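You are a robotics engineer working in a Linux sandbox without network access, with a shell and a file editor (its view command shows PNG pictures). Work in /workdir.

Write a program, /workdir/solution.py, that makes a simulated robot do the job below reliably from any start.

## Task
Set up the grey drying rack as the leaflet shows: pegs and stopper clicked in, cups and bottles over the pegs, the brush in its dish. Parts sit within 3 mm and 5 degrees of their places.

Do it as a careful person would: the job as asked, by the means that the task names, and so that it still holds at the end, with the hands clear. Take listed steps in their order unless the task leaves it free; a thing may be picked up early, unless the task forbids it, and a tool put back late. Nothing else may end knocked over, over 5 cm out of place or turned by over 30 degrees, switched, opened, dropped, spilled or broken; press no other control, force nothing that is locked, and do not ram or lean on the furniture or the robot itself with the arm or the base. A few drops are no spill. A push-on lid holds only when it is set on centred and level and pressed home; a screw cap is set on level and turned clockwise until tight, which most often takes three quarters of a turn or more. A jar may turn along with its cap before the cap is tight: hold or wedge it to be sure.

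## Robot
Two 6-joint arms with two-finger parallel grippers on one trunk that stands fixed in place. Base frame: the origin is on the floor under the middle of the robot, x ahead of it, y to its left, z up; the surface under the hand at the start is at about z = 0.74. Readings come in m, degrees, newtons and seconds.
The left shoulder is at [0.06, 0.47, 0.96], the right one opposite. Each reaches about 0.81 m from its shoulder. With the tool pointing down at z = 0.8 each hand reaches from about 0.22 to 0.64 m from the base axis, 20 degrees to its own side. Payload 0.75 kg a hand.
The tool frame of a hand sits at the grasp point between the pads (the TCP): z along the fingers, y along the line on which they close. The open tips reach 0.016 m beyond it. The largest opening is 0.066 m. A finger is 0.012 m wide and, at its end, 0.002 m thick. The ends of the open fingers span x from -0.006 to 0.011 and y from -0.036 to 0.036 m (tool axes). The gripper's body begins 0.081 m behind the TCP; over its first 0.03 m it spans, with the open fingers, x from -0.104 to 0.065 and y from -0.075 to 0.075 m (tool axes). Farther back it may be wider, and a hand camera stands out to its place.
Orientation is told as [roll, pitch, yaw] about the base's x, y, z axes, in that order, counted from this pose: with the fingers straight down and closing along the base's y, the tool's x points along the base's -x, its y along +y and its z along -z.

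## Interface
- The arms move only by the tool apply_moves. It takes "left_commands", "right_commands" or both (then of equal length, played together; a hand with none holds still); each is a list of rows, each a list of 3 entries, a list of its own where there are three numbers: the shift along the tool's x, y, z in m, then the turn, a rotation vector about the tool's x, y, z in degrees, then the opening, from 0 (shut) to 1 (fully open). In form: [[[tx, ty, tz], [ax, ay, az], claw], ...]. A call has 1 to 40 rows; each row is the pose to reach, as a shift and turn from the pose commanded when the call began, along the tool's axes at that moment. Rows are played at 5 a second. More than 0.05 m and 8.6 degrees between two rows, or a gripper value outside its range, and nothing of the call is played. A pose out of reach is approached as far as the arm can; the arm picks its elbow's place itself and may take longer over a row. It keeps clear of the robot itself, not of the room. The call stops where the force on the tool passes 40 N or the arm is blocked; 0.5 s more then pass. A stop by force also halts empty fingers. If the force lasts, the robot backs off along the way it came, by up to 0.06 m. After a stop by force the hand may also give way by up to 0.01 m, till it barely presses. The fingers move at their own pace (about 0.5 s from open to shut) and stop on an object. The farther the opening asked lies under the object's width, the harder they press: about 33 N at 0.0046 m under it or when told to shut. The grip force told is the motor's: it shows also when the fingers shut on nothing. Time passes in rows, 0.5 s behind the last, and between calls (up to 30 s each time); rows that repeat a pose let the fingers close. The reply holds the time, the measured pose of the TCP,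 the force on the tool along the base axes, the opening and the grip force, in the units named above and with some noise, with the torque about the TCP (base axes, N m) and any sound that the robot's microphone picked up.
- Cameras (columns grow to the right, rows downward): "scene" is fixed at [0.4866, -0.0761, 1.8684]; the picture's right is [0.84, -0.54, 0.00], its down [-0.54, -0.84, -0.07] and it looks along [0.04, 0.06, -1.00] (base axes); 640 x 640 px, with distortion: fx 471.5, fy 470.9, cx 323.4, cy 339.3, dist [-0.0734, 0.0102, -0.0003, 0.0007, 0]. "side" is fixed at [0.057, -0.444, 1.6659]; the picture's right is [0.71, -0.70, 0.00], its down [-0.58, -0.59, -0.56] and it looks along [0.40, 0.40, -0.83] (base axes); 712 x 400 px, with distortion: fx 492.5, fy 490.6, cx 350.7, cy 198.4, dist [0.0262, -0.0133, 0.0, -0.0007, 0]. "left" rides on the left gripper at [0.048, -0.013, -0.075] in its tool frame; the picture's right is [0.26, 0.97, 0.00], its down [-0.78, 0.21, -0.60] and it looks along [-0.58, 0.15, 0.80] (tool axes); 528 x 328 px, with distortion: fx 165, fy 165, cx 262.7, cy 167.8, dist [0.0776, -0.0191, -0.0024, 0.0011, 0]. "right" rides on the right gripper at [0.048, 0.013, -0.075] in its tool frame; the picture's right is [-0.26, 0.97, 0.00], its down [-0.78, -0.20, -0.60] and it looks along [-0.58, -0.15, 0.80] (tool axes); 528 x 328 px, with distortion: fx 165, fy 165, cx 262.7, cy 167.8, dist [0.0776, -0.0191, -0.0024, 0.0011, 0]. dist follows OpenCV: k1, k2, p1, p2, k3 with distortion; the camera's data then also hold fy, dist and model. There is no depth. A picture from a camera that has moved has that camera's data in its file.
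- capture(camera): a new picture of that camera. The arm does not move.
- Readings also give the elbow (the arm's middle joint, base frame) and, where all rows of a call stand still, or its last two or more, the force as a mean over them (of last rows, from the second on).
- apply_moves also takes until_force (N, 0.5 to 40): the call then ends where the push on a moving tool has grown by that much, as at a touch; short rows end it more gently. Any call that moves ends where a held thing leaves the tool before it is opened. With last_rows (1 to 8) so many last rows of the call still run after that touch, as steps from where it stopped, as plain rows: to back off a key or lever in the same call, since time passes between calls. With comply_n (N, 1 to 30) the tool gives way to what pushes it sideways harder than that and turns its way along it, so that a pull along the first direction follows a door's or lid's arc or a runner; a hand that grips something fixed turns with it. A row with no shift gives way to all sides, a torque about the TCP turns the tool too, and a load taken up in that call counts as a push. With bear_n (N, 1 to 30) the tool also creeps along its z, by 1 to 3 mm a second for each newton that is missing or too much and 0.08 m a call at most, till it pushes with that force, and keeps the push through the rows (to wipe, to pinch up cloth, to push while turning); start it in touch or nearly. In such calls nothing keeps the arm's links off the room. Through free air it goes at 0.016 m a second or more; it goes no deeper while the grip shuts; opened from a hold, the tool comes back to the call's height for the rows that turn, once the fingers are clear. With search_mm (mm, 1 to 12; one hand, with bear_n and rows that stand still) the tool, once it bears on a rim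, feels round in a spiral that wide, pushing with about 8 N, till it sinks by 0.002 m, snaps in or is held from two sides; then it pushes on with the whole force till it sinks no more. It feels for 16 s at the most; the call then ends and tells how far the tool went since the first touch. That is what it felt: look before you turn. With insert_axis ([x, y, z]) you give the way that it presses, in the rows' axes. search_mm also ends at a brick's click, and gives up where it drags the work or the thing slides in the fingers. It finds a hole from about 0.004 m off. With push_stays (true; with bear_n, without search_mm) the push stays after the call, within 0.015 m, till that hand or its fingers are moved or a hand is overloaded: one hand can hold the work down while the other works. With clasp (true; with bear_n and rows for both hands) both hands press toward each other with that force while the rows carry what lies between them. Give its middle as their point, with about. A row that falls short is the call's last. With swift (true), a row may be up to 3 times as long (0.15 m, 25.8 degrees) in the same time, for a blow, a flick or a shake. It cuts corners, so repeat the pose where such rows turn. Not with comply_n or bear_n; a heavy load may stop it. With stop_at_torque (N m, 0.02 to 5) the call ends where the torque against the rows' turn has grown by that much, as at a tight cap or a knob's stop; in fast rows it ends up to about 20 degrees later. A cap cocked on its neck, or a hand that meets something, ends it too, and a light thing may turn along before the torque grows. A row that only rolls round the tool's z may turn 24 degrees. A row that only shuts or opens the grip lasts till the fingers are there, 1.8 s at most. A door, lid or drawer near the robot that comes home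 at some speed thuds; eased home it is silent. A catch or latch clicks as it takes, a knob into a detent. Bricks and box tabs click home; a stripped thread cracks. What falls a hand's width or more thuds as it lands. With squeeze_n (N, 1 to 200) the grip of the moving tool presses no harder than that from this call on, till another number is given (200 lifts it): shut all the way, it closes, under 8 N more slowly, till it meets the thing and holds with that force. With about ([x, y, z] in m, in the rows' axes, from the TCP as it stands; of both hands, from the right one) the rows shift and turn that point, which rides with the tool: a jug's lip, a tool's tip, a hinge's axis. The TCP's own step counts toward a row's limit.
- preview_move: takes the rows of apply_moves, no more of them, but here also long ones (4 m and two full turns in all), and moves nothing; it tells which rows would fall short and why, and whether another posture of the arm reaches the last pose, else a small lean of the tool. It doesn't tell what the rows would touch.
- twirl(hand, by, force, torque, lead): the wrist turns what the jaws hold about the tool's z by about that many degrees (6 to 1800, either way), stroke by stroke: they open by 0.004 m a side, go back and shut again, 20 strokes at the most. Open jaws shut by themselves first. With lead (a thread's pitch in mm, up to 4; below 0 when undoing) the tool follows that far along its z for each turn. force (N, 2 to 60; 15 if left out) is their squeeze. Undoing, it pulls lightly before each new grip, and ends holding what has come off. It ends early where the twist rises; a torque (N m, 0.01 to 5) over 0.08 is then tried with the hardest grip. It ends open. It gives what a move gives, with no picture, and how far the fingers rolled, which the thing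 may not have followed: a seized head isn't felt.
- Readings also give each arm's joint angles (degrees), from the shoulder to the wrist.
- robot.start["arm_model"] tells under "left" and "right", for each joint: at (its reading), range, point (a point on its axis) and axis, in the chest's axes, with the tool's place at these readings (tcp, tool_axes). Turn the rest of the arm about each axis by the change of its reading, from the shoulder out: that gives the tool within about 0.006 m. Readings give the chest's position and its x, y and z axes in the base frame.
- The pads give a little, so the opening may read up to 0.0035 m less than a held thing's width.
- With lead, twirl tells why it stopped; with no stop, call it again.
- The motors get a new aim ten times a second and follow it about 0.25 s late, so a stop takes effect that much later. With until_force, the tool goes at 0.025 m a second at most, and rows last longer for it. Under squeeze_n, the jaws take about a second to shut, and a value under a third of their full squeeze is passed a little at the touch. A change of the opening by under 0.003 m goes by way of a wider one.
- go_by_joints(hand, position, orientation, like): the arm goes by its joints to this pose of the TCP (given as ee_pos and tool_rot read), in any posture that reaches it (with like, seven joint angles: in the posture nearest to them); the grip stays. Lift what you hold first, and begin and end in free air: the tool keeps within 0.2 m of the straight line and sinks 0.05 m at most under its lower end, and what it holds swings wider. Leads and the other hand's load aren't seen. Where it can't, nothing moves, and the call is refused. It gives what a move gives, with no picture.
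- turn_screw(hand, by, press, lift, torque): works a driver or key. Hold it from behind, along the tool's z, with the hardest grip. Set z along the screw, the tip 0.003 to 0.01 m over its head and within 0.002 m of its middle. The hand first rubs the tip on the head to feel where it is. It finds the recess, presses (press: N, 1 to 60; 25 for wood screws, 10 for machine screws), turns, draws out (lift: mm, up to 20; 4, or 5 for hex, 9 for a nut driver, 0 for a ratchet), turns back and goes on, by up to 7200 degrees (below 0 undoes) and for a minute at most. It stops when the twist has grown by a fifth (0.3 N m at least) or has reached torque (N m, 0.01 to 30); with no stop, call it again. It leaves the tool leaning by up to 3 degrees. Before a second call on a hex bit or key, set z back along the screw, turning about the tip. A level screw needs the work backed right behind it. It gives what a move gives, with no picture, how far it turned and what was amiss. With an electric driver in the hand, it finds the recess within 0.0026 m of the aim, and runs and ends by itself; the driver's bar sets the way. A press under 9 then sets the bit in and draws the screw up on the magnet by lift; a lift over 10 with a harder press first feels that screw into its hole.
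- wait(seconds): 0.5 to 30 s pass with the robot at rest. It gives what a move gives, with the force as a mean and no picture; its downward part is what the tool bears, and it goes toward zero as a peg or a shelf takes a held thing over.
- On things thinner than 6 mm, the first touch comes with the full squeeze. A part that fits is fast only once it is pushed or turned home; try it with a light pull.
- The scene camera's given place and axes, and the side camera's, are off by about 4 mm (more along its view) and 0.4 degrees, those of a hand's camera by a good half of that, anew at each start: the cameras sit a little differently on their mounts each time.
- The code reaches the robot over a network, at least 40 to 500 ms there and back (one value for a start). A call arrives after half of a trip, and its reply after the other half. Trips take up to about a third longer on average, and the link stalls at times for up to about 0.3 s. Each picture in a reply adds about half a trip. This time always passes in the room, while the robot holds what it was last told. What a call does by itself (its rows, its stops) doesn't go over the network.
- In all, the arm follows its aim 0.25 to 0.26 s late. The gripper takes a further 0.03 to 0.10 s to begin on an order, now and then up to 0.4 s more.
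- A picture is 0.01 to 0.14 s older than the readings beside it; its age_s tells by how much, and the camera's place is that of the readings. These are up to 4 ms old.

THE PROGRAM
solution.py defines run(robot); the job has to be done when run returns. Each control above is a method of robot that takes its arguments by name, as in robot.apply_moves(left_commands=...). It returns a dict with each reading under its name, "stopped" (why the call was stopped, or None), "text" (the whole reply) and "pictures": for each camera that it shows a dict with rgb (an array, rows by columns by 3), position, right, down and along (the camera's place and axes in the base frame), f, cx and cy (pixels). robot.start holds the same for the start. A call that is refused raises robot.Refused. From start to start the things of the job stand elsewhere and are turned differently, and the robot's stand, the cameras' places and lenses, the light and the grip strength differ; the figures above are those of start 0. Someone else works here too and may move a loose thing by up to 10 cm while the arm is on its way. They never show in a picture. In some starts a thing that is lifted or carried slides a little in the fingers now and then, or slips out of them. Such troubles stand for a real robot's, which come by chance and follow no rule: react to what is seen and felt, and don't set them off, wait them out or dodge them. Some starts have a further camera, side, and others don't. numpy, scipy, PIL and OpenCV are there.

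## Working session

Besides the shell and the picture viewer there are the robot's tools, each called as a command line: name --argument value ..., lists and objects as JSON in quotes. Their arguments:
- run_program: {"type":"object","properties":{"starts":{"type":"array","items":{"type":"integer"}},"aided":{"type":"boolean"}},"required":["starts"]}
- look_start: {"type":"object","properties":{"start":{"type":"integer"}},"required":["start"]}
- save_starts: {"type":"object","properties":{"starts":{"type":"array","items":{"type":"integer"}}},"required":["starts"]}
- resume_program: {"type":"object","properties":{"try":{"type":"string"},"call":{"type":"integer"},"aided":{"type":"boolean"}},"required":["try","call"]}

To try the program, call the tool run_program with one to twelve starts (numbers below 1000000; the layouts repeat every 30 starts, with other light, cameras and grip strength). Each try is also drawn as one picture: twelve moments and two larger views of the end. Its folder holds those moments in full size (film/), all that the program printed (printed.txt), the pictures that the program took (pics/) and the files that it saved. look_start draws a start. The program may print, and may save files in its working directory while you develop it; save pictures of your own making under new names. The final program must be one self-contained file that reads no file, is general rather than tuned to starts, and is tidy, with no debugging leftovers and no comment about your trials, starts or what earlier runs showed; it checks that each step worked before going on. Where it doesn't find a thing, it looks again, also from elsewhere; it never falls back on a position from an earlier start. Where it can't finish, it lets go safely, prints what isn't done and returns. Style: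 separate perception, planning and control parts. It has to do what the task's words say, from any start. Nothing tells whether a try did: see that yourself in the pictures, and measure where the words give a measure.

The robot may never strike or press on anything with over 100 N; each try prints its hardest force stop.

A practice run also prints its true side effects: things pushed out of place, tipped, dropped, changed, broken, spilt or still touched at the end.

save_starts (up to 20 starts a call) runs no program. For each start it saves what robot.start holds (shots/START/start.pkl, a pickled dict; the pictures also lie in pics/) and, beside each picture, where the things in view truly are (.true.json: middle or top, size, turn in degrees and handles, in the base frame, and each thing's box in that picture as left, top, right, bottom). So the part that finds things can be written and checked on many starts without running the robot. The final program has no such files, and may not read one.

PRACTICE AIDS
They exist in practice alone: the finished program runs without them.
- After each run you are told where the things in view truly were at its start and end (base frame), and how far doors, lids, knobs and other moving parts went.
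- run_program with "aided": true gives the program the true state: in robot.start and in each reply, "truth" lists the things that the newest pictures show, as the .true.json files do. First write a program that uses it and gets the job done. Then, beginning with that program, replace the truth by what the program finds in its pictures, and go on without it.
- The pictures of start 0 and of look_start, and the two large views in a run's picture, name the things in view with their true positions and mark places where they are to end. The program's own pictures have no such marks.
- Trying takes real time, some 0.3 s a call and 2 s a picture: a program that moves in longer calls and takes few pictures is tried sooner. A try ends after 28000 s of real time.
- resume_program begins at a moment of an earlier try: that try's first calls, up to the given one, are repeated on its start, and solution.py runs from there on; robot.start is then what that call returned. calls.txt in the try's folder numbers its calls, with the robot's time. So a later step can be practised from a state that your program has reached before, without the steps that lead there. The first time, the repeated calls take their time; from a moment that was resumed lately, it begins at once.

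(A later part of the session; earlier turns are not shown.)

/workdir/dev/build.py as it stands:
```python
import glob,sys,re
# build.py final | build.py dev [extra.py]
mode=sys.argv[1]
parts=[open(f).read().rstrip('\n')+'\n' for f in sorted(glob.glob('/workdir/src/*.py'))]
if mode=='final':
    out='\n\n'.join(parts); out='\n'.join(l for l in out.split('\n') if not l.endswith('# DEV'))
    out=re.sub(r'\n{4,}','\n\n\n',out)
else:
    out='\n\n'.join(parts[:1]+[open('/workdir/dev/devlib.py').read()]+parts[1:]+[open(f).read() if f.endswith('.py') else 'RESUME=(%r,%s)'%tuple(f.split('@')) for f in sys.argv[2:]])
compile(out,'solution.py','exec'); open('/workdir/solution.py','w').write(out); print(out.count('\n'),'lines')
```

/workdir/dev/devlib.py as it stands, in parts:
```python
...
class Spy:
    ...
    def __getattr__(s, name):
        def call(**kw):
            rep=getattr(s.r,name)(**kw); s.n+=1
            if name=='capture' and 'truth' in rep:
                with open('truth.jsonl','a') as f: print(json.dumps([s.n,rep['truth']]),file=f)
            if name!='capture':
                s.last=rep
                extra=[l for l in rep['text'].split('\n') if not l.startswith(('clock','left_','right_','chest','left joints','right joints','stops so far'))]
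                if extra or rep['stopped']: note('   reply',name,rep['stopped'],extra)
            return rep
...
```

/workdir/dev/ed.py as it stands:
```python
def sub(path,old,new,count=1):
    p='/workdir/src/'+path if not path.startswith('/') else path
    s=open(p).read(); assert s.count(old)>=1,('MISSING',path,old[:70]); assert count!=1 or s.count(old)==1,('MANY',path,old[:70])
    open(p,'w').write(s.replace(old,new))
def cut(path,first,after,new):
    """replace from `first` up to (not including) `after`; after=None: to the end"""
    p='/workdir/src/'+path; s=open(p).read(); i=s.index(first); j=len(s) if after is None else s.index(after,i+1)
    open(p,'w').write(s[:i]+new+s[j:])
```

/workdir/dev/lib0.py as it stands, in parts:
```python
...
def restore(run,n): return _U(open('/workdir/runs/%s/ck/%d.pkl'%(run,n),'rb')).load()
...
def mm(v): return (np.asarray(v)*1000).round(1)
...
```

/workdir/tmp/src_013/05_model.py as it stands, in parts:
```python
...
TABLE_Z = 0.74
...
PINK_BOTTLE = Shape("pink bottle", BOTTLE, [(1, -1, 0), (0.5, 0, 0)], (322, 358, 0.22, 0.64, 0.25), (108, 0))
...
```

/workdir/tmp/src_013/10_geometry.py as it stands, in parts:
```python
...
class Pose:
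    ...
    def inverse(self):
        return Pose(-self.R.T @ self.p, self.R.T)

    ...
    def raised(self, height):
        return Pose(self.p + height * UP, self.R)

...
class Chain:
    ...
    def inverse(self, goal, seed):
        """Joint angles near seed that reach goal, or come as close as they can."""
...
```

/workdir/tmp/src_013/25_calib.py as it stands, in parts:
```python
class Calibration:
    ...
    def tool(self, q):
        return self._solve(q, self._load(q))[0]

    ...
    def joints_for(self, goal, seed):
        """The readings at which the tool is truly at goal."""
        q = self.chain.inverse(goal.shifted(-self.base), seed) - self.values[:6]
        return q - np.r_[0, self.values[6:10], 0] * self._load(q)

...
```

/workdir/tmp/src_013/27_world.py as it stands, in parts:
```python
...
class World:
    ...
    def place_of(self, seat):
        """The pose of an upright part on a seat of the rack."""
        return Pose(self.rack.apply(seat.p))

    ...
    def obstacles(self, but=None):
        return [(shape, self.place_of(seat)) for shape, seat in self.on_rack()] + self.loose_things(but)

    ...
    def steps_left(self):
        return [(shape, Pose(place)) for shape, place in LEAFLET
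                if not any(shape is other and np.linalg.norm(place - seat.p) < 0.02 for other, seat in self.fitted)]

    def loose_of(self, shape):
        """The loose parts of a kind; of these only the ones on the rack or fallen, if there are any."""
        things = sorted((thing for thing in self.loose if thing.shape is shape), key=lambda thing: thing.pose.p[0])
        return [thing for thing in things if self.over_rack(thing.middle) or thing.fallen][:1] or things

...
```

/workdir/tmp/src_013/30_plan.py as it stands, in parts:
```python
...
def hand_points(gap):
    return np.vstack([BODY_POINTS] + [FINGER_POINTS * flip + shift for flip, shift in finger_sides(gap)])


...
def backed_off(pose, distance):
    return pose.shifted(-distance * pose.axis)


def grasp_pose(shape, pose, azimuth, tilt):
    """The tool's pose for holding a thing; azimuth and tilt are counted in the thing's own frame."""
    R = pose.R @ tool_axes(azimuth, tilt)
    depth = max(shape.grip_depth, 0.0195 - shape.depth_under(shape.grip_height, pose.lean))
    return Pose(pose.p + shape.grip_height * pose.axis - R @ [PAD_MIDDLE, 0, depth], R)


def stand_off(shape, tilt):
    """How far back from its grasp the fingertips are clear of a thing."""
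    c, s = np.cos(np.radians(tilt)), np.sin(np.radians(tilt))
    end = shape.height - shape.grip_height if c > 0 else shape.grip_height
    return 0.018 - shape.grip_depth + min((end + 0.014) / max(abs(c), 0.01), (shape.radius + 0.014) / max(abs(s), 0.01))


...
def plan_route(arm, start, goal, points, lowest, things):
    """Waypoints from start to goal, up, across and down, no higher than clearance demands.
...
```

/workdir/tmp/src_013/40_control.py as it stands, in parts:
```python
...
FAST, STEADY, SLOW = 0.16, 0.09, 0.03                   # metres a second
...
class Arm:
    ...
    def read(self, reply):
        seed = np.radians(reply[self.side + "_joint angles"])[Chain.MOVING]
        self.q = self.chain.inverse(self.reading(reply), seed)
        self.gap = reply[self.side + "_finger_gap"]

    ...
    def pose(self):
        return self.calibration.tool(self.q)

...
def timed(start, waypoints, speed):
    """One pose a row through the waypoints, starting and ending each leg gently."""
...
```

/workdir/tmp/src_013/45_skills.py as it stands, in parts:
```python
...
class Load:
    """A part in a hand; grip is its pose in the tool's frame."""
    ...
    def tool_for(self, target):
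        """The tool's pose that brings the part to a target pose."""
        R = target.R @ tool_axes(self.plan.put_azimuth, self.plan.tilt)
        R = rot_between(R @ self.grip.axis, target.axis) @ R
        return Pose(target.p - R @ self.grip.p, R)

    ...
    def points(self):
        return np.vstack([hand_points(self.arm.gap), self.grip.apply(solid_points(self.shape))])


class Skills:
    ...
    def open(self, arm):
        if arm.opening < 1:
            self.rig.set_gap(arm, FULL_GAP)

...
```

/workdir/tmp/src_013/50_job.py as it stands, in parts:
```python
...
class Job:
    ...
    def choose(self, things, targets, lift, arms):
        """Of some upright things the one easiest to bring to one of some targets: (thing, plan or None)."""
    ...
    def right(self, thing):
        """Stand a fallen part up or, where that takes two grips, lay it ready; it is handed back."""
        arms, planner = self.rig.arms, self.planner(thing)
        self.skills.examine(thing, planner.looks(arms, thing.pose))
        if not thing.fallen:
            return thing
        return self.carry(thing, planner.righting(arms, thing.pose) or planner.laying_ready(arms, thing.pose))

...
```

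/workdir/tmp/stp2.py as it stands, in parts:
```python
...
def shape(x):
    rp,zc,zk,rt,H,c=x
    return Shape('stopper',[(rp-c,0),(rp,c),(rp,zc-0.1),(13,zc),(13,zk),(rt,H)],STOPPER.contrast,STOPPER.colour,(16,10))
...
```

```bash
cd /workdir; cat src/25_calib.py src/22_things.py src/23_scene.py
```

```text
class Calibration:
    """Where an arm's tool and camera truly are, given what its motors read.

    The unknowns are the joints' zeros, their give under the arm's weight, the place of the
    base and the turn of the camera on its mount. Each sighting of a known body refines them."""

    SPREAD = np.r_[np.radians([1.5, 1.0, 1.0, 2.5, 2.5, 2.5]), 0.02, 0.04, 0.1, 0.1,
                   0.010, 0.010, 0.002, np.radians([0.3, 0.3, 0.3])]
    PLAY = np.r_[0.0006, 0.0006, 0.0006, np.radians([0.15, 0.15, 0.15])]

    def __init__(self, chain, mount):
        self.chain, self.stated_mount, self.mount = chain, mount, mount
        self.values = np.zeros(len(self.SPREAD))
        self.sightings = []

    @property
    def base(self):
        return self.values[10:13]

    def afresh(self):
        """A calibration that knows only where the camera is mounted."""
        fresh = Calibration(self.chain, self.stated_mount)
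        fresh.mount = self.mount
        return fresh

    def _load(self, q):
        tool, J = self.chain.forward(q)
        return J.T @ np.r_[-UP, np.cross(-0.1 * tool.axis, -UP)]

    def _solve(self, q, load):
        """True tool pose, true camera pose, and the Jacobian of the joints."""
        give = np.r_[0, self.values[6:10], 0] * load
        tool, J = self.chain.forward(q + self.values[:6] + give)
        tool = tool.shifted(self.base)
        return tool, (tool @ self.mount) @ Pose(R=rot(self.values[13:])), J

    def tool(self, q):
        return self._solve(q, self._load(q))[0]

    def camera(self, q):
        return self._solve(q, self._load(q))[1]

    def joints_for(self, goal, seed):
        """The readings at which the tool is truly at goal."""
        q = self.chain.inverse(goal.shifted(-self.base), seed) - self.values[:6]
        return q - np.r_[0, self.values[6:10], 0] * self._load(q)

    def learn(self, q, camera, fit, truth, doubt):
        """Take in a fit, made from the given camera pose, of a body that is within doubt of truth."""
        blur = np.diag(np.asarray(doubt, float) ** 2)
        lever = fit.pose.p - camera.p
        carry = np.block([[np.eye(3), np.cross(lever, np.eye(3))], [np.zeros((3, 3)), np.eye(3)]])
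        blur += carry @ np.diag(self.PLAY ** 2) @ carry.T
        weight = fit.information @ np.linalg.inv(np.eye(6) + blur @ fit.information)
        self.sightings.append((q, self._load(q), camera.inverse() @ fit.pose, truth, weight))
        for _ in range(2):
            normal = np.diag(self.SPREAD ** -2.0)
            pull = -normal @ self.values
            for q, load, seen, truth, weight in self.sightings:
                tool, camera, J = self._solve(q, load)
                body = camera @ seen
                J = np.vstack([J[:3] + np.cross(J[3:].T, body.p - tool.p).T, J[3:]])
                turn = np.vstack([np.cross(camera.R.T, body.p - camera.p).T, camera.R])
                A = np.c_[J, (J * load)[:, 1:5], np.eye(6)[:, :3], turn]
                miss = body.step_to(truth)
                damping = 1 / (1 + (miss @ weight @ miss / 40) ** 2) if len(self.sightings) > 3 else 1.0
                normal += damping * A.T @ weight @ A
                pull += damping * A.T @ weight @ miss
            self.values += np.linalg.solve(normal, pull)
def finger_sides(gap):
    return [(np.array([1, sign, 1]), np.array([0, sign * gap / 2, 0])) for sign in (-1, 1)]


def blind_fingers(view, tool, gap):
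    """Mark the part of a hand's picture that its own fingers hide."""
    for flip, shift in finger_sides(gap):
        for hull in FINGER_HULLS:
            view.fill(view.blind, tool.apply(hull * flip + shift), 1)
    view.blind = cv2.dilate(view.blind, np.ones((5, 5), np.uint8))


def finger_marks(view, pose, gap):
    """Marks on the straight edges of the wide open fingers."""
    points, normals = [], []
    eye = pose.inverse().apply(view.pose.p)
    for flip, shift in finger_sides(gap):
        corners = FINGER_EDGE * flip + shift
        for a, b, share in zip(corners, corners[1:], (np.linspace(0.1, 0.95, 20), np.linspace(0.3, 0.7, 3),
                                                      np.linspace(0.08, 0.8, 20))):
            normal = unit(np.cross(b - a, a - eye))
            normal *= np.sign(normal @ ((a + b) - (corners[0] + corners[3])))
            points.append(a + share[:, None] * (b - a))
            normals.append(np.tile(normal, (len(share), 1)))
    return [Marks(view, pose, np.vstack(points), np.vstack(normals), [DARK])]


def on_rack(xy, z=0.0):
    return Pose([xy[0], xy[1], z])


def rack_marks(view, pose, fixed, cover=None, ribs=True):
    """Marks of the rack; fixed lists the (shape, pose on the rack) of all that stands on it."""
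    placed = sorted(((shape, pose @ seat, seat) for shape, seat in fixed),
                    key=lambda item: np.linalg.norm((item[1].p - view.pose.p)[:2]))
    cover = np.zeros_like(view.blind) if cover is None else cover.copy()
    groups = []
    for shape, place, seat in placed:
        if view.depth(place.p) > 0.03 and view.inside(view.project(place.p), -40):
            if shape in LANDMARKS:
                groups.append(solid_marks(view, shape, pose, cover, seat))
                groups[-1].weight = LANDMARKS[shape]
            cover |= cover_of(view, [(shape, place)])
    eye = pose.inverse().apply(view.pose.p)
    points, normals = [], []
    for across in (0, 1):
        for sign in (-1, 1):
            run = np.arange(-RACK_HALF[1 - across] + 0.015, RACK_HALF[1 - across] - 0.014, 0.008)
            side = np.zeros((len(run), 3))
            side[:, across], side[:, 1 - across] = sign * RACK_HALF[across], run
            side[:, 2] = -RACK_FLOOR if sign * eye[across] > RACK_HALF[across] else RACK_RIM
            points.append(side)
            normals.append(np.tile(sign * np.eye(3)[across], (len(run), 1)))
    lines = [Marks(view, pose, np.vstack(points), np.vstack(normals), [(-0.6, -0.4, 0.3)], weight=0.3)]
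    if ribs:
        x, y = np.meshgrid(np.linspace(-0.105, 0.105, 22), RIB_PITCH * np.arange(-12, 13))
        points = np.c_[x.ravel(), y.ravel(), np.zeros(x.size)]
        marks = Marks(view, pose, points, np.tile([0.0, 1.0, 0.0], (len(points), 1)), [BRIGHT], line=RIB_WIDTH)
        beside = view.project(pose.apply(marks.points + [0, RIB_PITCH, 0])) - marks.pixels
        lines.append(marks.keep(np.sum(beside * marks.across, 1) > 6))
    return groups + [marks.keep(view.lookup(cover, marks.pixels) == 0) for marks in lines]


def fit_solid(view, shape, guess, spread, search, cover=None, shifts=((0.0, 0.0, 0.0),)):
    """The best fit of a turned solid, begun from some shifts of a guess."""
    return max((fit_pose(view, lambda pose: [solid_marks(view, shape, pose, cover)], guess.shifted(shift), spread, search)
                for shift in shifts), key=lambda fit: fit.support)


def bright_spots(view, largest):
    """Pixels of small bright things, up to largest pixels across, on a dark ground."""
    grey = cv2.GaussianBlur(view.rgb.min(2), (0, 0), 0.8)
    ground = cv2.morphologyEx(grey, cv2.MORPH_OPEN, np.ones((largest, largest), np.uint8))
    mask = (grey > 1.35 * ground + 12) & (view.blind == 0)
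    count, _, stats, centres = cv2.connectedComponentsWithStats(mask.astype(np.uint8))
    w, h, area = stats[1:, 2], stats[1:, 3], stats[1:, 4]
    return centres[1:][(area >= 4) & (area > 0.5 * w * h) & (np.maximum(w, h) < 2.3 * np.minimum(w, h))]


def aim_at_studs(view, studs):
    """The turn of a roughly known camera that lays the given studs on bright spots; None if none does."""
    spots = bright_spots(view, 25)
    if len(spots) < 4:
        return None
    seen, wanted = view.rays(spots), unit(studs - view.pose.p)
    pairs = np.argwhere(wanted @ seen.T > np.cos(np.radians(12)))
    best, best_score = None, 3.5
    for index, (i, a) in enumerate(pairs):
        for j, b in pairs[:index]:
            if i != j and a != b and abs(angle_between(wanted[i], wanted[j]) - angle_between(seen[a], seen[b])) < 2.5:
                turn = Rotation.align_vectors(wanted[[i, j]], seen[[a, b]])[0]
                miss = np.linalg.norm(wanted[:, None] - turn.apply(seen), axis=2)
                score = np.exp(-(miss.min(1) / 0.035) ** 2).sum() - (turn.magnitude() / 0.2) ** 2
                if score > best_score:
                    near = miss.min(1) < 0.06
                    best, best_score = (studs[near], spots[miss.argmin(1)[near]]), score
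    if best is None:
        return None
    spread = np.r_[0.02, 0.02, 0.01, 0.1, 0.1, 0.1]
    step = least_squares(lambda s: np.r_[(view.project(best[0], view.pose.nudged(s * spread)) - best[1]).ravel(), s],
                         np.zeros(6), loss="soft_l1").x
    return view.pose.nudged(step * spread)
MAP_STEP = 0.003
MAP = np.stack(np.meshgrid(np.arange(0.08, 0.86, MAP_STEP), np.arange(-0.7, 0.7, MAP_STEP), indexing="ij"), -1)


def blob_map(view, shape, z):
    """For each place of the map, how much the picture shows the middle of this kind of thing at height z."""
    if shape.colour is None:
        grey = cv2.GaussianBlur(view.rgb.min(2), (0, 0), 0.7)
        ground = cv2.morphologyEx(grey, cv2.MORPH_OPEN, np.ones((9, 9), np.uint8))
        likeness = np.clip((grey - ground) / (ground + 10) - 0.1, 0, 0.8) * 2
    else:
        likeness = view.likeness(shape.colour)
    points = np.dstack([MAP, np.full(MAP.shape[:2], z)])
    pixels = view.project(points)
    plan = view.lookup(likeness * (view.blind == 0), pixels) * (view.inside(pixels) & (view.depth(points) > 0.05))
    size = max(shape.radius, 0.2 * shape.height) / MAP_STEP
    return cv2.GaussianBlur(plan, (0, 0), 0.55 * size) - cv2.GaussianBlur(plan, (0, 0), 1.3 * size)


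def agreement(view, shape, pose, cover=None):
    """By how much a thing's colour fills its silhouette more than the surroundings, and the share in sight."""
    body = np.zeros_like(view.blind)
    draw_solid(view, body, shape, pose, 1)
    clear = view.blind == 0 if cover is None else (view.blind == 0) & (cover == 0)
    width = 2 * int(2 + np.sqrt(body.sum()) / 12) + 1
    near = cv2.dilate(body, np.ones((3, 3), np.uint8))
    inner, outer = (body > 0) & clear, (cv2.dilate(near, np.ones((width, width), np.uint8)) > near) & clear
    if inner.sum() < 12 or outer.sum() < 6:
        return 0.0, 0.0
    likeness = view.likeness(shape.colour)
    return float(likeness[inner].mean() - likeness[outer].mean()), float(inner.sum() / body.sum())


def fit_loose(view, shape, guess, doubt, search, cover=None):
    """Fit a loose thing whose place is known to within doubt; one that stands upright is kept so."""
    height = 0.0005 if view.depth(guess.p) > 0.4 else 0.002
    return fit_solid(view, shape, guess, [doubt, doubt, height] + [0.1 if guess.lean > 1 else 1e-4] * 3, search, cover)


def rating_of(view, shape, fit, cover):
    """Above zero where both the colour and the outline bear a fit out."""
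    filled, in_sight = agreement(view, shape, fit.pose, cover)
    if in_sight < 0.5 or filled < 0.25 or fit.support < 0.4:
        return -1.0
    return filled + fit.support - (1.2 if shape.colour is PALE else 0.9)


def behind_leaflet(view, point):
    """Whether the leaflet, whose drawings look like the parts, stands between the camera and a point."""
    near, far = (p[0] - LEAFLET_FOOT - LEAFLET_SLOPE * (p[2] - TABLE_Z) for p in (view.pose.p, point))
    y = view.pose.p[1] + (point[1] - view.pose.p[1]) * near / (near - far)
    return far > -0.02 and abs(y) < LEAFLET_HALF + 0.015


def candidates(view, shape, z, cover):
    """Places on the table where the middle of this kind of thing may be at height z, the likeliest first."""
    score = blob_map(view, shape, z) * np.all((MAP > TABLE[0]) & (MAP < TABLE[1]), -1)
    peaks = (score == cv2.dilate(score, np.ones((7, 7), np.uint8))) & (score > 0.06)
    places = MAP[peaks][np.argsort(-score[peaks])]
    return [xy for xy in places if not view.lookup(cover, view.project([*xy, z])) and not behind_leaflet(view, [*xy, z])][:24]


def find_standing(view, shape, cover, ground_at):
    """Upright things of one kind, as (rating, pose) pairs."""
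    fits = [fit_loose(view, shape, Pose([*xy, ground_at(xy)]), 0.02, 9, cover)
            for xy in candidates(view, shape, TRAY_Z + shape.height / 2, cover)]
    return [(rating_of(view, shape, fit, cover), fit.pose) for fit in fits]


def laid_on_colour(view, shape, pose, evidence, reach):
    """Shift a pose level, by up to reach, to where its silhouette takes in most evidence: (sum, pose)."""
    body, middle = np.zeros_like(view.blind), middle_of(shape, pose)
    draw_solid(view, body, shape, pose, 1)
    x, y, w, h = cv2.boundingRect(body)
    if not w:
        return -np.inf, pose
    n = int(min(reach * view.focal[0] / max(view.depth(middle), 0.05), 70)) + 1
    around = cv2.copyMakeBorder(evidence, n, n, n, n, cv2.BORDER_CONSTANT)[y:y + h + 2 * n, x:x + w + 2 * n]
    _, total, _, corner = cv2.minMaxLoc(cv2.matchTemplate(around, body[y:y + h, x:x + w].astype(np.float32), cv2.TM_CCORR))
    return total, pose.shifted(view.on_plane(view.project(middle) + corner - n, middle[2])[0] - middle)


def find_fallen(view, shape, xy, cover, ground_at):
    """A thing near a place, in whatever attitude it has come to rest: (rating, pose)."""
    evidence = np.where((view.blind > 0) | (cover > 0), -0.1, view.likeness(shape.colour) - 0.5).astype(np.float32)
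    attitudes = ([(0, 0), (180, 0)] + [(lean, towards) for lean in (15, 35, 60) for towards in range(0, 360, 30)]
                 + [(shape.lying_lean, towards) for towards in range(0, 360, 15)])
    rated = []
    for lean, towards in attitudes:
        total, place = 0.0, xy
        for reach in (0.025 + 0.35 * shape.height, 0.008):
            pose = resting(shape, np.array([*place, ground_at(place)]), lean, towards)
            total, pose = laid_on_colour(view, shape, pose, evidence, reach)
            place = middle_of(shape, pose)[:2]
        rated.append((total, pose))
    guesses = [pose for _, pose in rated[:1] + sorted(rated[1:], key=lambda item: -item[0])[:7]]
    fits = [fit_loose(view, shape, fit_loose(view, shape, pose, 0.01, 3, cover).pose, 0.01, 0, cover) for pose in guesses]
    usual = lambda lean: 0.15 if lean < 1 else 0.05 if abs(lean - shape.lying_lean) < 8 else 0.0
    rating, pose = max(((rating_of(view, shape, fit, cover) + usual(fit.pose.lean), fit.pose) for fit in fits),
                       key=lambda item: item[0])
    return rating - usual(pose.lean), untwisted(pose)


def find_rack(view, fixed):
    """The rack's pose in the scene picture, from the pattern of what stands on it; None if it is not there."""
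    fixed = [(shape, seat) for shape, seat in fixed if shape in LANDMARKS]
    maps = {shape: np.tanh(cv2.dilate(blob_map(view, shape, TABLE_Z + RACK_FLOOR + 0.6 * shape.height), None) / 0.4)
            for shape in {shape for shape, _ in fixed}}
    best, place = 0.0, None
    for yaw in np.arange(-36, 37, 2.0):
        total = sum(np.roll(maps[shape], -np.rint((rot_z(yaw) @ seat.p)[:2] / MAP_STEP).astype(int), (0, 1))
                    for shape, seat in fixed)
        total[(np.abs(MAP[..., 0] - 0.46) > 0.2) | (np.abs(MAP[..., 1]) > 0.2)] = 0
        index = np.unravel_index(total.argmax(), total.shape)
        if total[index] > best:
            best, place = total[index], Pose([*MAP[index], TABLE_Z + RACK_FLOOR], rot_z(yaw))
    return place if best > 0.3 * len(fixed) else None


def lying_flat(rack):
    return Pose([*rack.p[:2], TABLE_Z + RACK_FLOOR], rot_z(rack.yaw))


def fit_rack(view, guess, fixed, doubt, search, cover=None, ribs=True):
    """Fit the rack, lying flat, whose place is known to within doubt."""
    guess, spread = lying_flat(guess), [doubt, doubt, 0.001, 0.003, 0.003, 6 * doubt]
    fit = fit_pose(view, lambda pose: rack_marks(view, pose, fixed, cover, False), guess, spread, search, (4, 3))
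    return fit_pose(view, lambda pose: rack_marks(view, pose, fixed, cover, ribs), guess, spread, 0, (3, 2, 2), fit.pose)


def grey_balance(view, rack):
    """The gains that give the bare rack's floor its true colour."""
    x, y = np.meshgrid(np.linspace(-0.11, 0.11, 30), np.linspace(-0.15, 0.15, 40))
    pixels = view.project(rack.apply(np.stack([x, y, np.zeros_like(x)], -1)))
    return RACK_GREY / np.median(view.sample(pixels)[view.inside(pixels) & (view.lookup(view.blind, pixels) == 0)], 0)


def blind_arm(view, chain, q):
    """Mark what an arm hides from a fixed camera."""
    ball = np.vstack([circle(0.05, z, 8) for z in (-0.03, 0.03)])
    tool, joints = chain.forward(q)[0], chain.joint_places(q)
    for a, b in ((joints[1], joints[2]), (joints[2], joints[4]), (joints[4], tool.p - 0.1 * tool.axis)):
        view.fill(view.blind, np.vstack([a + ball, b + ball]), 1)
    for low, high in HAND_BOXES + [((-0.025, -0.06, -0.08), (0.025, 0.06, 0.016))]:
        view.fill(view.blind, tool.apply(box_corners(np.array(low) - 0.012, np.array(high) + 0.012)), 1)
```

```bash
cd /workdir; cat > tmp/rt2.py <<'E'
exec(open('/workdir/dev/lib0.py').read())
job=restore('013_start21',530); w=job.world; arm=job.rig.right
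print(np.degrees(arm.chain.limits).T, np.degrees(arm.q), mm(arm.pose.p))
thing=w.loose_of(PINK_BOTTLE)[0]; seat=w.steps_left()[0][1]
_,plan=job.choose([thing],[w.place_of(seat)],0.112,job.rig.arms)
g=grasp_pose(thing.shape,thing.pose,plan.take_azimuth,plan.tilt)
def trace(route,q):
    for p in timed(arm.calibration.tool(q),route,FAST):
        q=arm.calibration.joints_for(p,q); print(mm(p.p),np.degrees(q).round(0))
    return q
goal=backed_off(g,stand_off(thing.shape,plan.tilt))
q=trace(plan_route(arm,arm.pose,goal,hand_points(.066),TABLE_Z+0.035,w.obstacles())+[g],arm.q)
load=Load(plan,thing.shape,g.inverse()@thing.pose); w.loose.remove(thing); arm.gap=.055
start=g.raised(0.02); goal=load.tool_for(plan.target).raised(0.112)
print()
q=trace([start]+plan_route(arm,start,goal,load.points(),TABLE_Z+0.035,w.obstacles()),q)
E
python tmp/rt2.py; sed -n '345,352p' runs/013_start21/log.txt | cut -c1-250; grep -nE "TROUBLE|PLAN|CARRY|reach" runs/013_start20/log.txt | sed -n '18,30p' | cut -c1-300
```

```text
[[-175. -104.    2. -175. -105. -175.]
 [ 175.   70.  178.  175.  126.  175.]] [41.76 33.52 81.34  0.45 50.53  3.42] [ 461.4 -108.3  856.4]
PLAN pink bottle [ 633.5 -410.1  744. ] right 50 -24 56 cost 3.8
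[ 465.3 -117.1  857.9] [41. 32. 83. -1. 49.  6.]
[ 470.6 -129.4  859.8] [40. 31. 86. -3. 46.  9.]
[ 477.3 -144.7  862.3] [39. 29. 89. -6. 44. 13.]
[ 485.  -162.4  865.1] [38. 28. 92. -9. 41. 18.]
[ 493.7 -182.1  868.2] [ 37.  26.  95. -14.  38.  24.]
[ 502.9 -203.3  871.6] [ 35.  24.  97. -19.  36.  32.]
[ 512.6 -225.4  875.2] [ 33.  23. 100. -25.  34.  40.]
[ 522.5 -248.   878.8] [ 32.  22. 102. -32.  32.  50.]
[ 532.4 -270.7  882.4] [ 30.  22. 103. -40.  31.  59.]
[ 542.  -292.8  886. ] [ 28.  21. 104. -47.  31.  69.]
[ 551.3 -314.   889.3] [ 26.  21. 105. -53.  31.  78.]
[ 559.9 -333.6  892.5] [ 25.  21. 105. -59.  32.  85.]
[ 567.6 -351.3  895.3] [ 23.  22. 105. -63.  33.  92.]
[ 574.3 -366.6  897.8] [ 22.  22. 105. -67.  34.  97.]
[ 579.7 -378.9  899.7] [ 21.  23. 104. -69.  35. 101.]
[ 583.5 -387.8  901.2] [ 20.  23. 104. -71.  36. 103.]
[ 598.4 -394.4  887.5] [ 19.  26. 102. -72.  34. 104.]
[ 620.1 -404.1  867.6] [ 17.  31.  97. -74.  33. 104.]
[ 635.  -410.7  853.9] [ 15.  35.  94. -75.  31. 104.]

[ 635.  -410.7  873.9] [ 15.  32.  94. -70.  32.  99.]
[ 635.  -410.7  890.2] [ 15.  31.  93. -67.  33.  95.]
[ 635.  -410.7  916.1] [ 15.  28.  92. -61.  35.  89.]
[ 635.  -410.7  946.9] [ 15.  25.  90. -55.  37.  81.]
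[ 635.  -410.7  977.7] [ 15.  23.  87. -50.  40.  75.]
[ 635.  -410.7 1003.7] [ 15.  21.  85. -46.  43.  70.]
[ 635.  -410.7 1019.9] [ 15.  21.  83. -44.  45.  67.]
[ 631.3 -399.6 1019.9] [ 16.  20.  84. -44.  44.  67.]
[ 626.6 -385.2 1019.9] [ 18.  19.  85. -44.  43.  66.]
[ 620.9 -367.8 1019.9] [ 19.  18.  86. -44.  42.  66.]
[ 614.3 -347.6 1019.9] [ 21.  18.  87. -44.  41.  65.]
[ 607.  -325.1 1019.9] [ 23.  17.  88. -43.  40.  64.]
[ 598.9 -300.6 1019.9] [ 26.  17.  89. -43.  39.  63.]
[ 590.3 -274.3 1019.9] [ 28.  16.  89. -42.  38.  61.]
[ 581.3 -246.5 1019.9] [ 31.  16.  89. -41.  37.  59.]
[ 571.8 -217.7 1019.9] [ 33.  17.  89. -39.  36.  57.]
[ 562.1 -188.  1019.9] [ 36.  17.  88. -37.  35.  54.]
[ 552.3 -157.9 1019.9] [ 38.  18.  86. -35.  34.  51.]
[ 542.4 -127.6 1019.9] [ 41.  20.  84. -32.  34.  47.]
[ 532.6  -97.5 1019.9] [ 43.  21.  82. -29.  33.  42.]
[ 522.9  -67.9 1019.9] [ 45.  23.  79. -26.  33.  38.]
[ 513.4  -39.  1019.9] [ 47.  25.  75. -22.  33.  33.]
[ 504.4  -11.3 1019.9] [ 49.  28.  71. -18.  34.  27.]
[ 495.8   15.  1019.9] [ 50.  30.  67. -14.  35.  22.]
[ 487.7   39.6 1019.9] [ 52.  33.  62. -10.  37.  18.]
[ 480.4   62.1 1019.9] [53. 36. 56. -7. 38. 13.]
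[ 473.8   82.2 1019.9] [54. 40. 51. -4. 41. 10.]
[ 468.1   99.6 1019.9] [55. 43. 45. -2. 43.  7.]
[ 463.4  114.1 1019.9] [55. 46. 39. -0. 46.  4.]
[ 459.7  125.1 1019.9] [56. 49. 33.  1. 49.  3.]
[459.7 125.1 997.4] [56. 48. 39.  1. 44.  3.]
[459.7 125.1 974.9] [56. 48. 43.  1. 39.  3.]
 530  959.6 CHECKPOINT 530 step 17
 531  959.6 PLAN pink bottle [ 633.5 -410.2  744. ] right 50 -24 56 cost 3.8
 533  965.8 take pink bottle [-2.1  4.4 -2.7] [-0.  0. -0.] 1.00 145
 538  975.2 take pink bottle [ 0.3  0.4 -0.4] [-0.  0. -0.] 0.90 153
 539  977.0 at grasp [-0.2  0.   0.3] [ 0.2  0.1 -0.1]
 540  979.0 gap 54.7 expected 56.7 [ 0.2 -0.1  0.4] [ 0.2  0.1 -0.1]
 542  983.0    reply apply_moves None ['right hand out of reach, approached as far as the arm can: row 8 (row 8: joint 6 at its end (1 is at the shoulder); short by 0.007 m and 3.0 degrees)']
 542  983.0 TROUBLE the right arm has stopped (out of reach)
246: 400  602.9 PLAN blue cup [ 427.2 -420.6  744. ] right 20 8 58 cost 0.0
261: 418  631.5 PLAN orange cup [ 441.4 -255.7  744. ] right 20 29 52 cost 0.0
276: 440  659.7 PLAN orange cup [ 526.6 -263.5  744. ] right 20 39 68 cost 0.6
291: 458  685.3 PLAN yellow cup [ 518.8 -345.3  744. ] right 20 45 64 cost 0.5
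306: 477  714.3 PLAN blue cup [ 510.6 -426.1  744. ] right 20 6 60 cost 0.0
321: 497  743.2 PLAN brush [ 311.9 -390.   740. ] right 15 18 41 cost 0.0
328: 512  776.9 TROUBLE the brush is not in the hand
330: 517  783.7 PLAN brush [ 357.7 -256.7  740. ] right 20 36 41 cost 0.0
337: 523  793.4 CARRY brush [ 401.7 -262.7  771.4] lean 105 to 171 right -75 -180 165 [ 282.4 -374.5  762.7] lean 91 cost 10.3
342: 535  812.4    reply apply_moves None ["right hand out of reach, approached as far as the arm can: row 14 (row 14: the arm can't take that pose from this posture; short by 0.009 m and 6.0 degrees)"]
343: 535  812.4 TROUBLE the right arm has stopped (out of reach)
344: 536  813.3    reply apply_moves None ["right hand out of reach, approached as far as the arm can: row 1 (row 1: the arm can't take that pose from this posture; short by 0.004 m and 1.0 degrees)"]
345: 536  813.3 TROUBLE in recovery the right arm has stopped (out of reach)
```

```bash
cd /workdir; ls runs/013_start21/film runs/013_start21/ck; ls runs/013_start21/pics | tail -12; python - <<'E'
exec(open('/workdir/dev/lib0.py').read())
job=restore('013_start21',530); arm=job.rig.right
s=start(0); print(s['arm_model']['right']); print(s['text'][:1500] if 'text' in s else s.keys())
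E
```

```text
runs/013_start21/ck:
104.pkl
146.pkl
173.pkl
202.pkl
228.pkl
252.pkl
277.pkl
302.pkl
330.pkl
360.pkl
384.pkl
402.pkl
436.pkl
44.pkl
454.pkl
473.pkl
491.pkl
513.pkl
530.pkl

runs/013_start21/film:
00_0s.png
01_77s.png
02_115s.png
03_210s.png
04_278s.png
05_434s.png
06_516s.png
07_666s.png
08_778s.png
09_961s.png
10_1022s.png
11_1079s.png
604_scene.json
604_scene.png
609_scene.json
609_scene.png
611_right.json
611_right.png
614_right.json
614_right.png
621_right.json
621_right.png
629_scene.json
629_scene.png
{'at': [43.13, 17.11, 0.0, 80.47, 0.0, 83.35, 42.84], 'range': [[-175.0, 175.0], [-104.0, 70.0], [0.0, 0.0], [2.0, 178.0], [-175.0, 175.0], [-105.0, 126.0], [-175.0, 175.0]], 'point': [[0.06, -0.47, -0.048], [0.06, -0.47, 0.0], [0.06, -0.47, 0.0], [0.166, -0.3707, 0.2692], [0.3106, -0.2352, 0.2428], [0.383, -0.1674, 0.2296], [0.3817, -0.1686, 0.1249]], 'axis': [[0.0, 0.0, 1.0], [-0.6836, 0.7298, 0.0], [0.0, 0.0, 0.0], [-0.6836, 0.7298, 0.0], [0.7234, 0.6777, -0.1319], [-0.6836, 0.7298, 0.0], [-0.0119, -0.0111, -0.9999]], 'slides': [False, False, False, False, False, False, False], 'tcp': [0.3807, -0.1697, 0.0299], 'tool_axes': [[-0.9999, -0.0041, 0.0111], [-0.0042, 0.9999, -0.011], [-0.0111, -0.0111, -0.9999]]}
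clock: 0.0
left_ee_pos: [0.3786, 0.1743, 0.9827]
left_tool_rot: [0.5, 0.7, -0.2]
left_wrist_force: [-0.6, 0.3, 0.8]
left_ft_torque: [-0.03, 0.04, 0.0]
left_finger_gap: 0.066
left_grip_force: 0.0
left_joint angles: [42.8, 16.4, 0.0, 82.9, 0.1, 81.6, 42.6]
left_elbow: [0.164, 0.3739, 1.2309]
right_ee_pos: [0.3807, -0.1696, 0.9898]
right_tool_rot: [-0.6, 0.6, 0.2]
right_wrist_force: [0.1, 0.9, -0.6]
right_ft_torque: [-0.06, 0.0, -0.05]
right_finger_gap: 0.066
right_grip_force: 0.0
right_joint angles: [43.1, 17.1, 0.0, 80.5, 0.0, 83.4, 42.8]
right_elbow: [0.1661, -0.3711, 1.2289]
chest position: [-0.0, -0.0, 0.96]
chest axes: [[1.0, 0.0, 0.0], [0.0, 1.0, 0.0], [0.0, 0.0, 1.0]]
```

```bash
cd /workdir; python - <<'E'
import cv2,numpy as np
a=[cv2.imread('runs/013_start21/film/%s'%f) for f in ('09_961s.png','10_1022s.png')]
print([i.shape for i in a])
b=cv2.imread('runs/013_start21/pics/629_scene.png'); c=cv2.imread('runs/013_start21/pics/609_scene.png')
H=640
cv2.imwrite('tmp/v.png',np.hstack([cv2.resize(i,(int(i.shape[1]*H/i.shape[0]),H)) for i in [a[1],c,b]]))
E
sed -n '528,545p' runs/013_start21/calls.txt
```

```text
[(400, 640, 3), (400, 640, 3)]
528 957.6 s apply_moves
529 959.6 s apply_moves
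530 959.9 s capture
531 960.7 s capture
532 965.8 s apply_moves
533 966.2 s capture
534 968.0 s apply_moves
535 969.5 s apply_moves
536 970.8 s apply_moves
537 975.2 s apply_moves
538 975.5 s capture
539 977.0 s apply_moves
540 979.0 s apply_moves
541 980.4 s apply_moves
542 983.0 s apply_moves
543 984.2 s apply_moves
544 985.3 s apply_moves
545 986.4 s apply_moves
```

View /workdir/tmp/v.png

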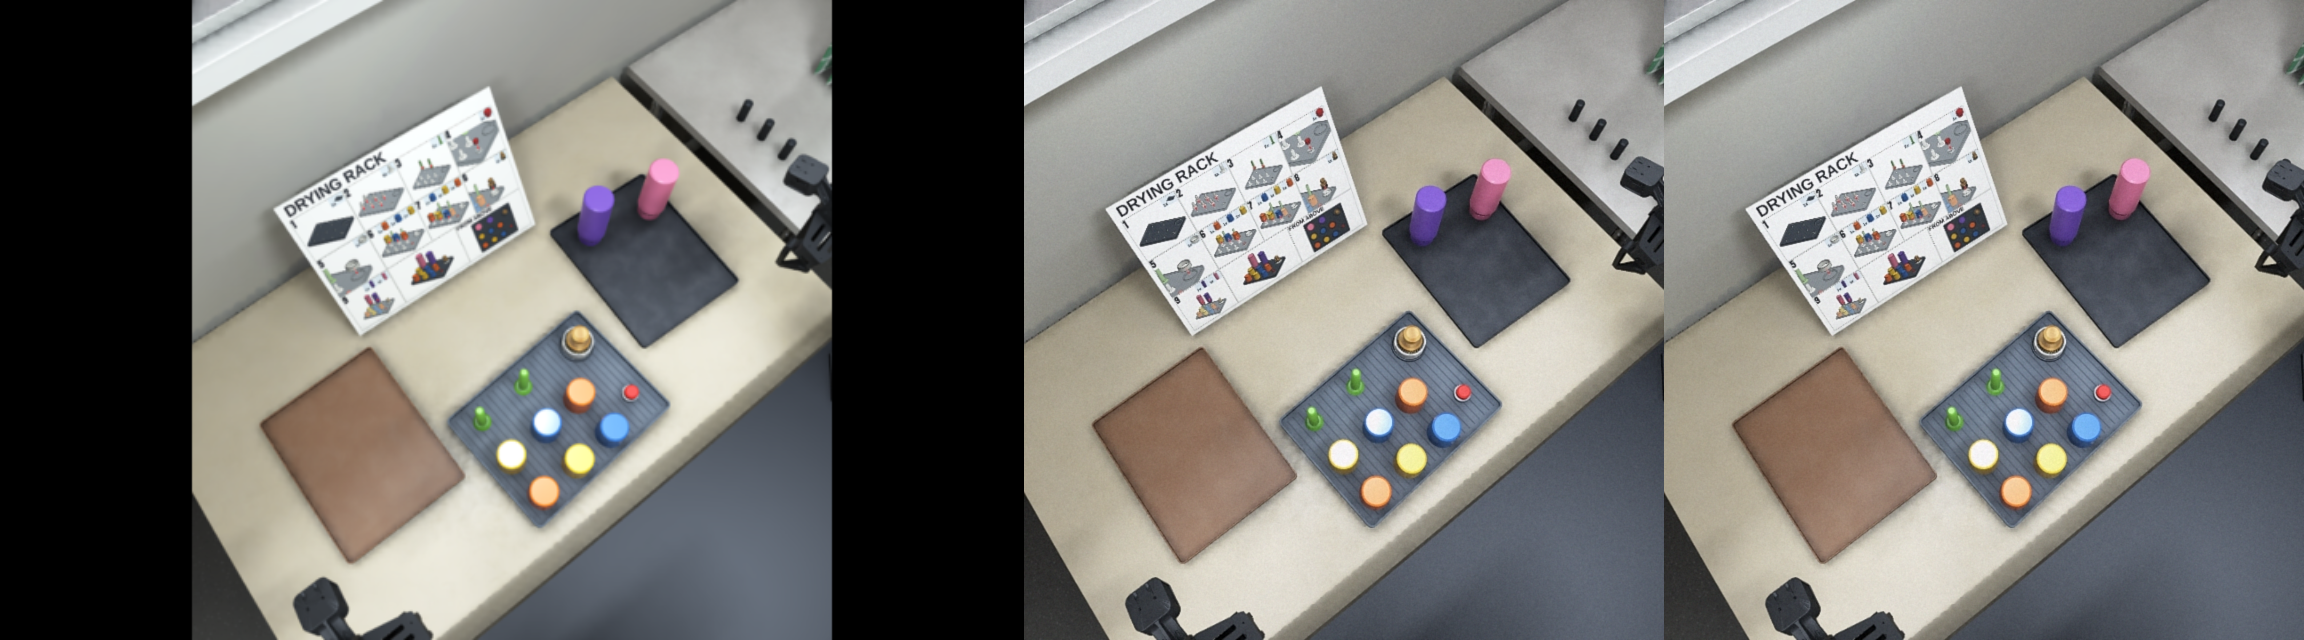

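```bash
cd /workdir; tail -8 runs/013_start21/log.txt | cut -c1-250; cat runs/013_start21/printed.txt | tail -5; ls runs/013_start21/pics | tail -30 | tr '\n' ' '; cat runs/013_start21/pics/621_right.json; python - <<'E'
exec(open('/workdir/dev/lib0.py').read())
for n in (104,202,302,360,402,436,473,513,530):
    job=restore('013_start21',n); print(n,np.degrees(job.rig.right.q).round(0),np.degrees(job.rig.right.aim).round(0))
E
```

```text
 590 1075.2    reply apply_moves None ['right hand out of reach, approached as far as the arm can: row 1 (row 1: joint 4, 6 at its end (1 is at the shoulder); short by 0.009 m and 2.0 degrees)']
 590 1075.2 TROUBLE the right arm has stopped (out of reach)
 591 1076.3    reply apply_moves None ['right hand out of reach, approached as far as the arm can: row 1 (row 1: joint 4, 6 at its end (1 is at the shoulder); short by 0.014 m and 3.0 degrees)']
 591 1076.3 TROUBLE in recovery the right arm has stopped (out of reach)
 592 1077.5    reply apply_moves None ['right hand out of reach, approached as far as the arm can: row 1 (row 1: joint 4, 6 at its end (1 is at the shoulder); short by 0.014 m and 3.0 degrees)']
 592 1077.5 TROUBLE in recovery the right arm has stopped (out of reach)
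 593 1078.6    reply apply_moves None ['right hand out of reach, approached as far as the arm can: row 1 (row 1: joint 4, 6 at its end (1 is at the shoulder); short by 0.014 m and 2.0 degrees)']
 593 1078.6 TROUBLE in recovery the right arm has stopped (out of reach)
Clearing up again, because the right arm has stopped (out of reach).
Clearing up again, because the right arm has stopped (out of reach).
Clearing up again, because the right arm has stopped (out of reach).
Stopped, because the right arm has stopped (out of reach).
Not done: pink bottle, purple bottle
563_right.json 563_right.png 565_right.json 565_right.png 570_right.json 570_right.png 571_scene.json 571_scene.png 573_right.json 573_right.png 578_right.json 578_right.png 586_scene.json 586_scene.png 591_scene.json 591_scene.png 595_right.json 595_right.png 604_scene.json 604_scene.png 609_scene.json 609_scene.png 611_right.json 611_right.png 614_right.json 614_right.png 621_right.json 621_right.png 629_scene.json 629_scene.png {"position": [0.5361, -0.462, 0.8811], "right": [-0.3658, 0.9035, 0.2229], "down": [0.1535, -0.1777, 0.972], "along": [0.9179, 0.3898, -0.0738], "f": 165.0, "cx": 262.7, "cy": 167.8, "fy": 165.0, "dist": [0.0776, -0.0191, -0.0024, 0.0011, 0], "model": "radial", "age_s": 0.035}104 [ 18. -10. 150.  -1.  24.   5.] [ 18. -11. 149.  -1.  24.   5.]
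202 [ 14. -31. 133.   1.  78.  17.] [ 14. -31. 132.   1.  78.  17.]
302 [ 14. -31. 133.   1.  78.  17.] [ 14. -31. 132.   1.  78.  17.]
360 [ 14. -31. 133.   1.  78.  17.] [ 14. -31. 132.   1.  78.  17.]
402 [61. 49. 59.  2. 44.  2.] [62. 47. 58.  1. 44.  2.]
436 [58. 42. 70.  0. 49.  3.] [58. 40. 69.  0. 50.  4.]
473 [68. 44. 66.  1. 46.  3.] [68. 42. 66.  1. 46.  3.]
513 [ 60.  22. 104.   2.  35.   2.] [ 59.  21. 104.   2.  35.   2.]
530 [42. 34. 81.  0. 51.  3.] [42. 31. 81.  1. 51.  3.]
```

```bash
cd /workdir; python - <<'E'
exec(open('/workdir/dev/lib0.py').read())
run='013_start21'
caps=[int(l.split()[0]) for l in open(f'/workdir/runs/{run}/calls.txt') if 'capture' in l]
fs=sorted({f[:-5] for f in glob.glob(f'/workdir/runs/{run}/pics/*.json') if not f.split('/')[-1].startswith('000') and 'true' not in f},key=lambda f:int(f.split('/')[-1].split('_')[0]))
print(len(caps),len(fs)); print(caps[-14:]); print([f.split('/')[-1] for f in fs[-14:]])
for f in fs[-14:]:
    d=json.load(open(f+'.json')); print(f.split('/')[-1],d['position'],d['along'])
E
sed -n '369,420p' runs/013_start21/log.txt | grep -v "TROUBLE" | cut -c1-200
```

```text
153 153
[525, 530, 531, 533, 538, 546, 551, 555, 564, 569, 571, 574, 581, 589]
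['565_right', '570_right', '571_scene', '573_right', '578_right', '586_scene', '591_scene', '595_right', '604_scene', '609_scene', '611_right', '614_right', '621_right', '629_scene']
565_right [0.411, -0.1389, 0.8894] [0.6825, 0.3655, -0.6329]
570_right [0.4028, -0.1423, 0.9181] [0.6841, 0.3617, -0.6334]
571_scene [0.2584, 0.2081, 1.8113] [0.2711, -0.2085, -0.9397]
573_right [0.5102, -0.3428, 0.9151] [0.8026, -0.5906, -0.0837]
578_right [0.5586, -0.3607, 0.8667] [0.802, -0.5921, -0.0785]
586_scene [0.2584, 0.2081, 1.8113] [0.2711, -0.2085, -0.9397]
591_scene [0.2584, 0.2081, 1.8113] [0.2711, -0.2085, -0.9397]
595_right [0.5538, -0.4452, 0.8833] [0.8938, 0.4411, -0.0806]
604_scene [0.2584, 0.2081, 1.8113] [0.2711, -0.2085, -0.9397]
609_scene [0.2584, 0.2081, 1.8113] [0.2711, -0.2085, -0.9397]
611_right [0.5365, -0.5508, 0.908] [0.604, 0.792, -0.0882]
614_right [0.558, -0.4998, 0.8603] [0.6022, 0.7937, -0.0861]
621_right [0.5361, -0.462, 0.8811] [0.9179, 0.3898, -0.0738]
629_scene [0.2584, 0.2081, 1.8113] [0.2711, -0.2085, -0.9397]
 553  995.6    reply apply_moves None ["right hand out of reach, approached as far as the arm can: row 1 (row 1: the arm can't take that pose from this posture; short by 0.009 m and 4.0 degrees)"]
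 555  999.3 held [ 1.3 -0.7  0.4] [-0.5 -0.2  0. ] 0.91 132 gap 54.7
 557 1003.9    reply apply_moves None ["right hand out of reach, approached as far as the arm can: row 3 (row 3: the arm can't take that pose from this posture; short by 0.008 m and 3.0 degrees)"]
 559 1013.8 set down [-0.2  1.3  1.4] [-0.   0.1  0.2] [-3.5, 1.1, 2.7]
 560 1015.3 released [1.4 2.  3.5] [ 0.2 -0.6  0.2]
 562 1021.0    reply apply_moves None ['right hand out of reach, approached as far as the arm can: row 11 (row 11: joint 4, 6 at its end (1 is at the shoulder); short by 0.024 m and 5.0 degrees)']
 563 1022.1    reply apply_moves None ['right hand out of reach, approached as far as the arm can: row 1 (row 1: joint 4, 6 at its end (1 is at the shoulder); short by 0.009 m and 2.0 degrees)']
 564 1022.1 PLAN pink bottle [ 607.3 -418.5  744. ] right 50 -25 56 cost 3.8
 565 1024.1    reply apply_moves None ['right hand out of reach, approached as far as the arm can: row 1 (row 1: joint 6 at its end (1 is at the shoulder); short by 0.007 m and 1.0 degrees)']
 566 1025.2    reply apply_moves None ['right hand out of reach, approached as far as the arm can: row 1 (row 1: joint 6 at its end (1 is at the shoulder); short by 0.009 m and 2.0 degrees)']
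 567 1026.2    reply apply_moves None ['right hand out of reach, approached as far as the arm can: row 1 (row 1: joint 6 at its end (1 is at the shoulder); short by 0.016 m and 3.0 degrees)']
 568 1027.2    reply apply_moves None ['right hand out of reach, approached as far as the arm can: row 1 (row 1: joint 6 at its end (1 is at the shoulder); short by 0.015 m and 3.0 degrees)']
 569 1027.2 PLAN pink bottle [ 610.5 -424.5  744. ] right 50 65 56 cost 4.8
 571 1032.2 take pink bottle [-2.5  3.  -3.5] [-0. -0. -0.] 0.99 157
 574 1038.7 take pink bottle [ 0.1  0.7 -0. ] [-0. -0.  0.] 0.91 172
 576 1042.3 at grasp [ 1.2  0.4 -0.4] [ 0.1 -0.4 -0.1]
 577 1043.8 gap 54.7 expected 56.7 [0.9 0.7 0.1] [ 0.2 -0.3 -0.1]
 579 1052.0    reply apply_moves None ['right hand out of reach, approached as far as the arm can: row 27 (row 27: joint 6 at its end (1 is at the shoulder); short by 0.009 m and 1.0 degrees)']
 581 1059.5 held [0.1 0.7 0.3] [ 0.3  0.5 -0. ] 0.88 125 gap 54.7
 582 1062.1 set down [2.1 0.7 0.3] [ 0.1 -0.   0.1] [0.8, -0.8, 5.6]
 583 1063.6 released [ 2.1  0.9 -0. ] [-0.2 -0.1  0.3]
 586 1070.9    reply apply_moves None ['right hand out of reach, approached as far as the arm can: row 10 (row 10: joint 4, 6 at its end (1 is at the shoulder); short by 0.012 m and 3.0 degrees)']
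 587 1072.0    reply apply_moves None ['right hand out of reach, approached as far as the arm can: row 1 (row 1: joint 4, 6 at its end (1 is at the shoulder); short by 0.016 m and 3.0 degrees)']
 588 1073.1    reply apply_moves None ['right hand out of reach, approached as far as the arm can: row 1 (row 1: joint 4, 6 at its end (1 is at the shoulder); short by 0.016 m and 3.0 degrees)']
 589 1073.1 PLAN pink bottle [ 608.7 -418.1  744. ] right 55 -40 41 cost 4.5
 590 1075.2    reply apply_moves None ['right hand out of reach, approached as far as the arm can: row 1 (row 1: joint 4, 6 at its end (1 is at the shoulder); short by 0.009 m and 2.0 degrees)']
 591 1076.3    reply apply_moves None ['right hand out of reach, approached as far as the arm can: row 1 (row 1: joint 4, 6 at its end (1 is at the shoulder); short by 0.014 m and 3.0 degrees)']
 592 1077.5    reply apply_moves None ['right hand out of reach, approached as far as the arm can: row 1 (row 1: joint 4, 6 at its end (1 is at the shoulder); short by 0.014 m and 3.0 degrees)']
 593 1078.6    reply apply_moves None ['right hand out of reach, approached as far as the arm can: row 1 (row 1: joint 4, 6 at its end (1 is at the shoulder); short by 0.014 m and 2.0 degrees)']
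```

```bash
cd /workdir; python - <<'E'
exec(open('dev/ed.py').read())
sub('/workdir/dev/devlib.py',"                s.last=rep\n","                s.last=rep\n                with open('joints.txt','a') as f: print(s.n,name,rep['left_joint angles'],rep['right_joint angles'],rep['right_ee_pos'],file=f)\n")
E
cat > tmp/stop545.py <<'E'
_note=note
def note(*a):
    _note(*a)
    if _SPY[0].n>544: raise SystemExit
E
python dev/build.py dev 013_start21@530 tmp/stop545.py
```

```text
2296 lines
```

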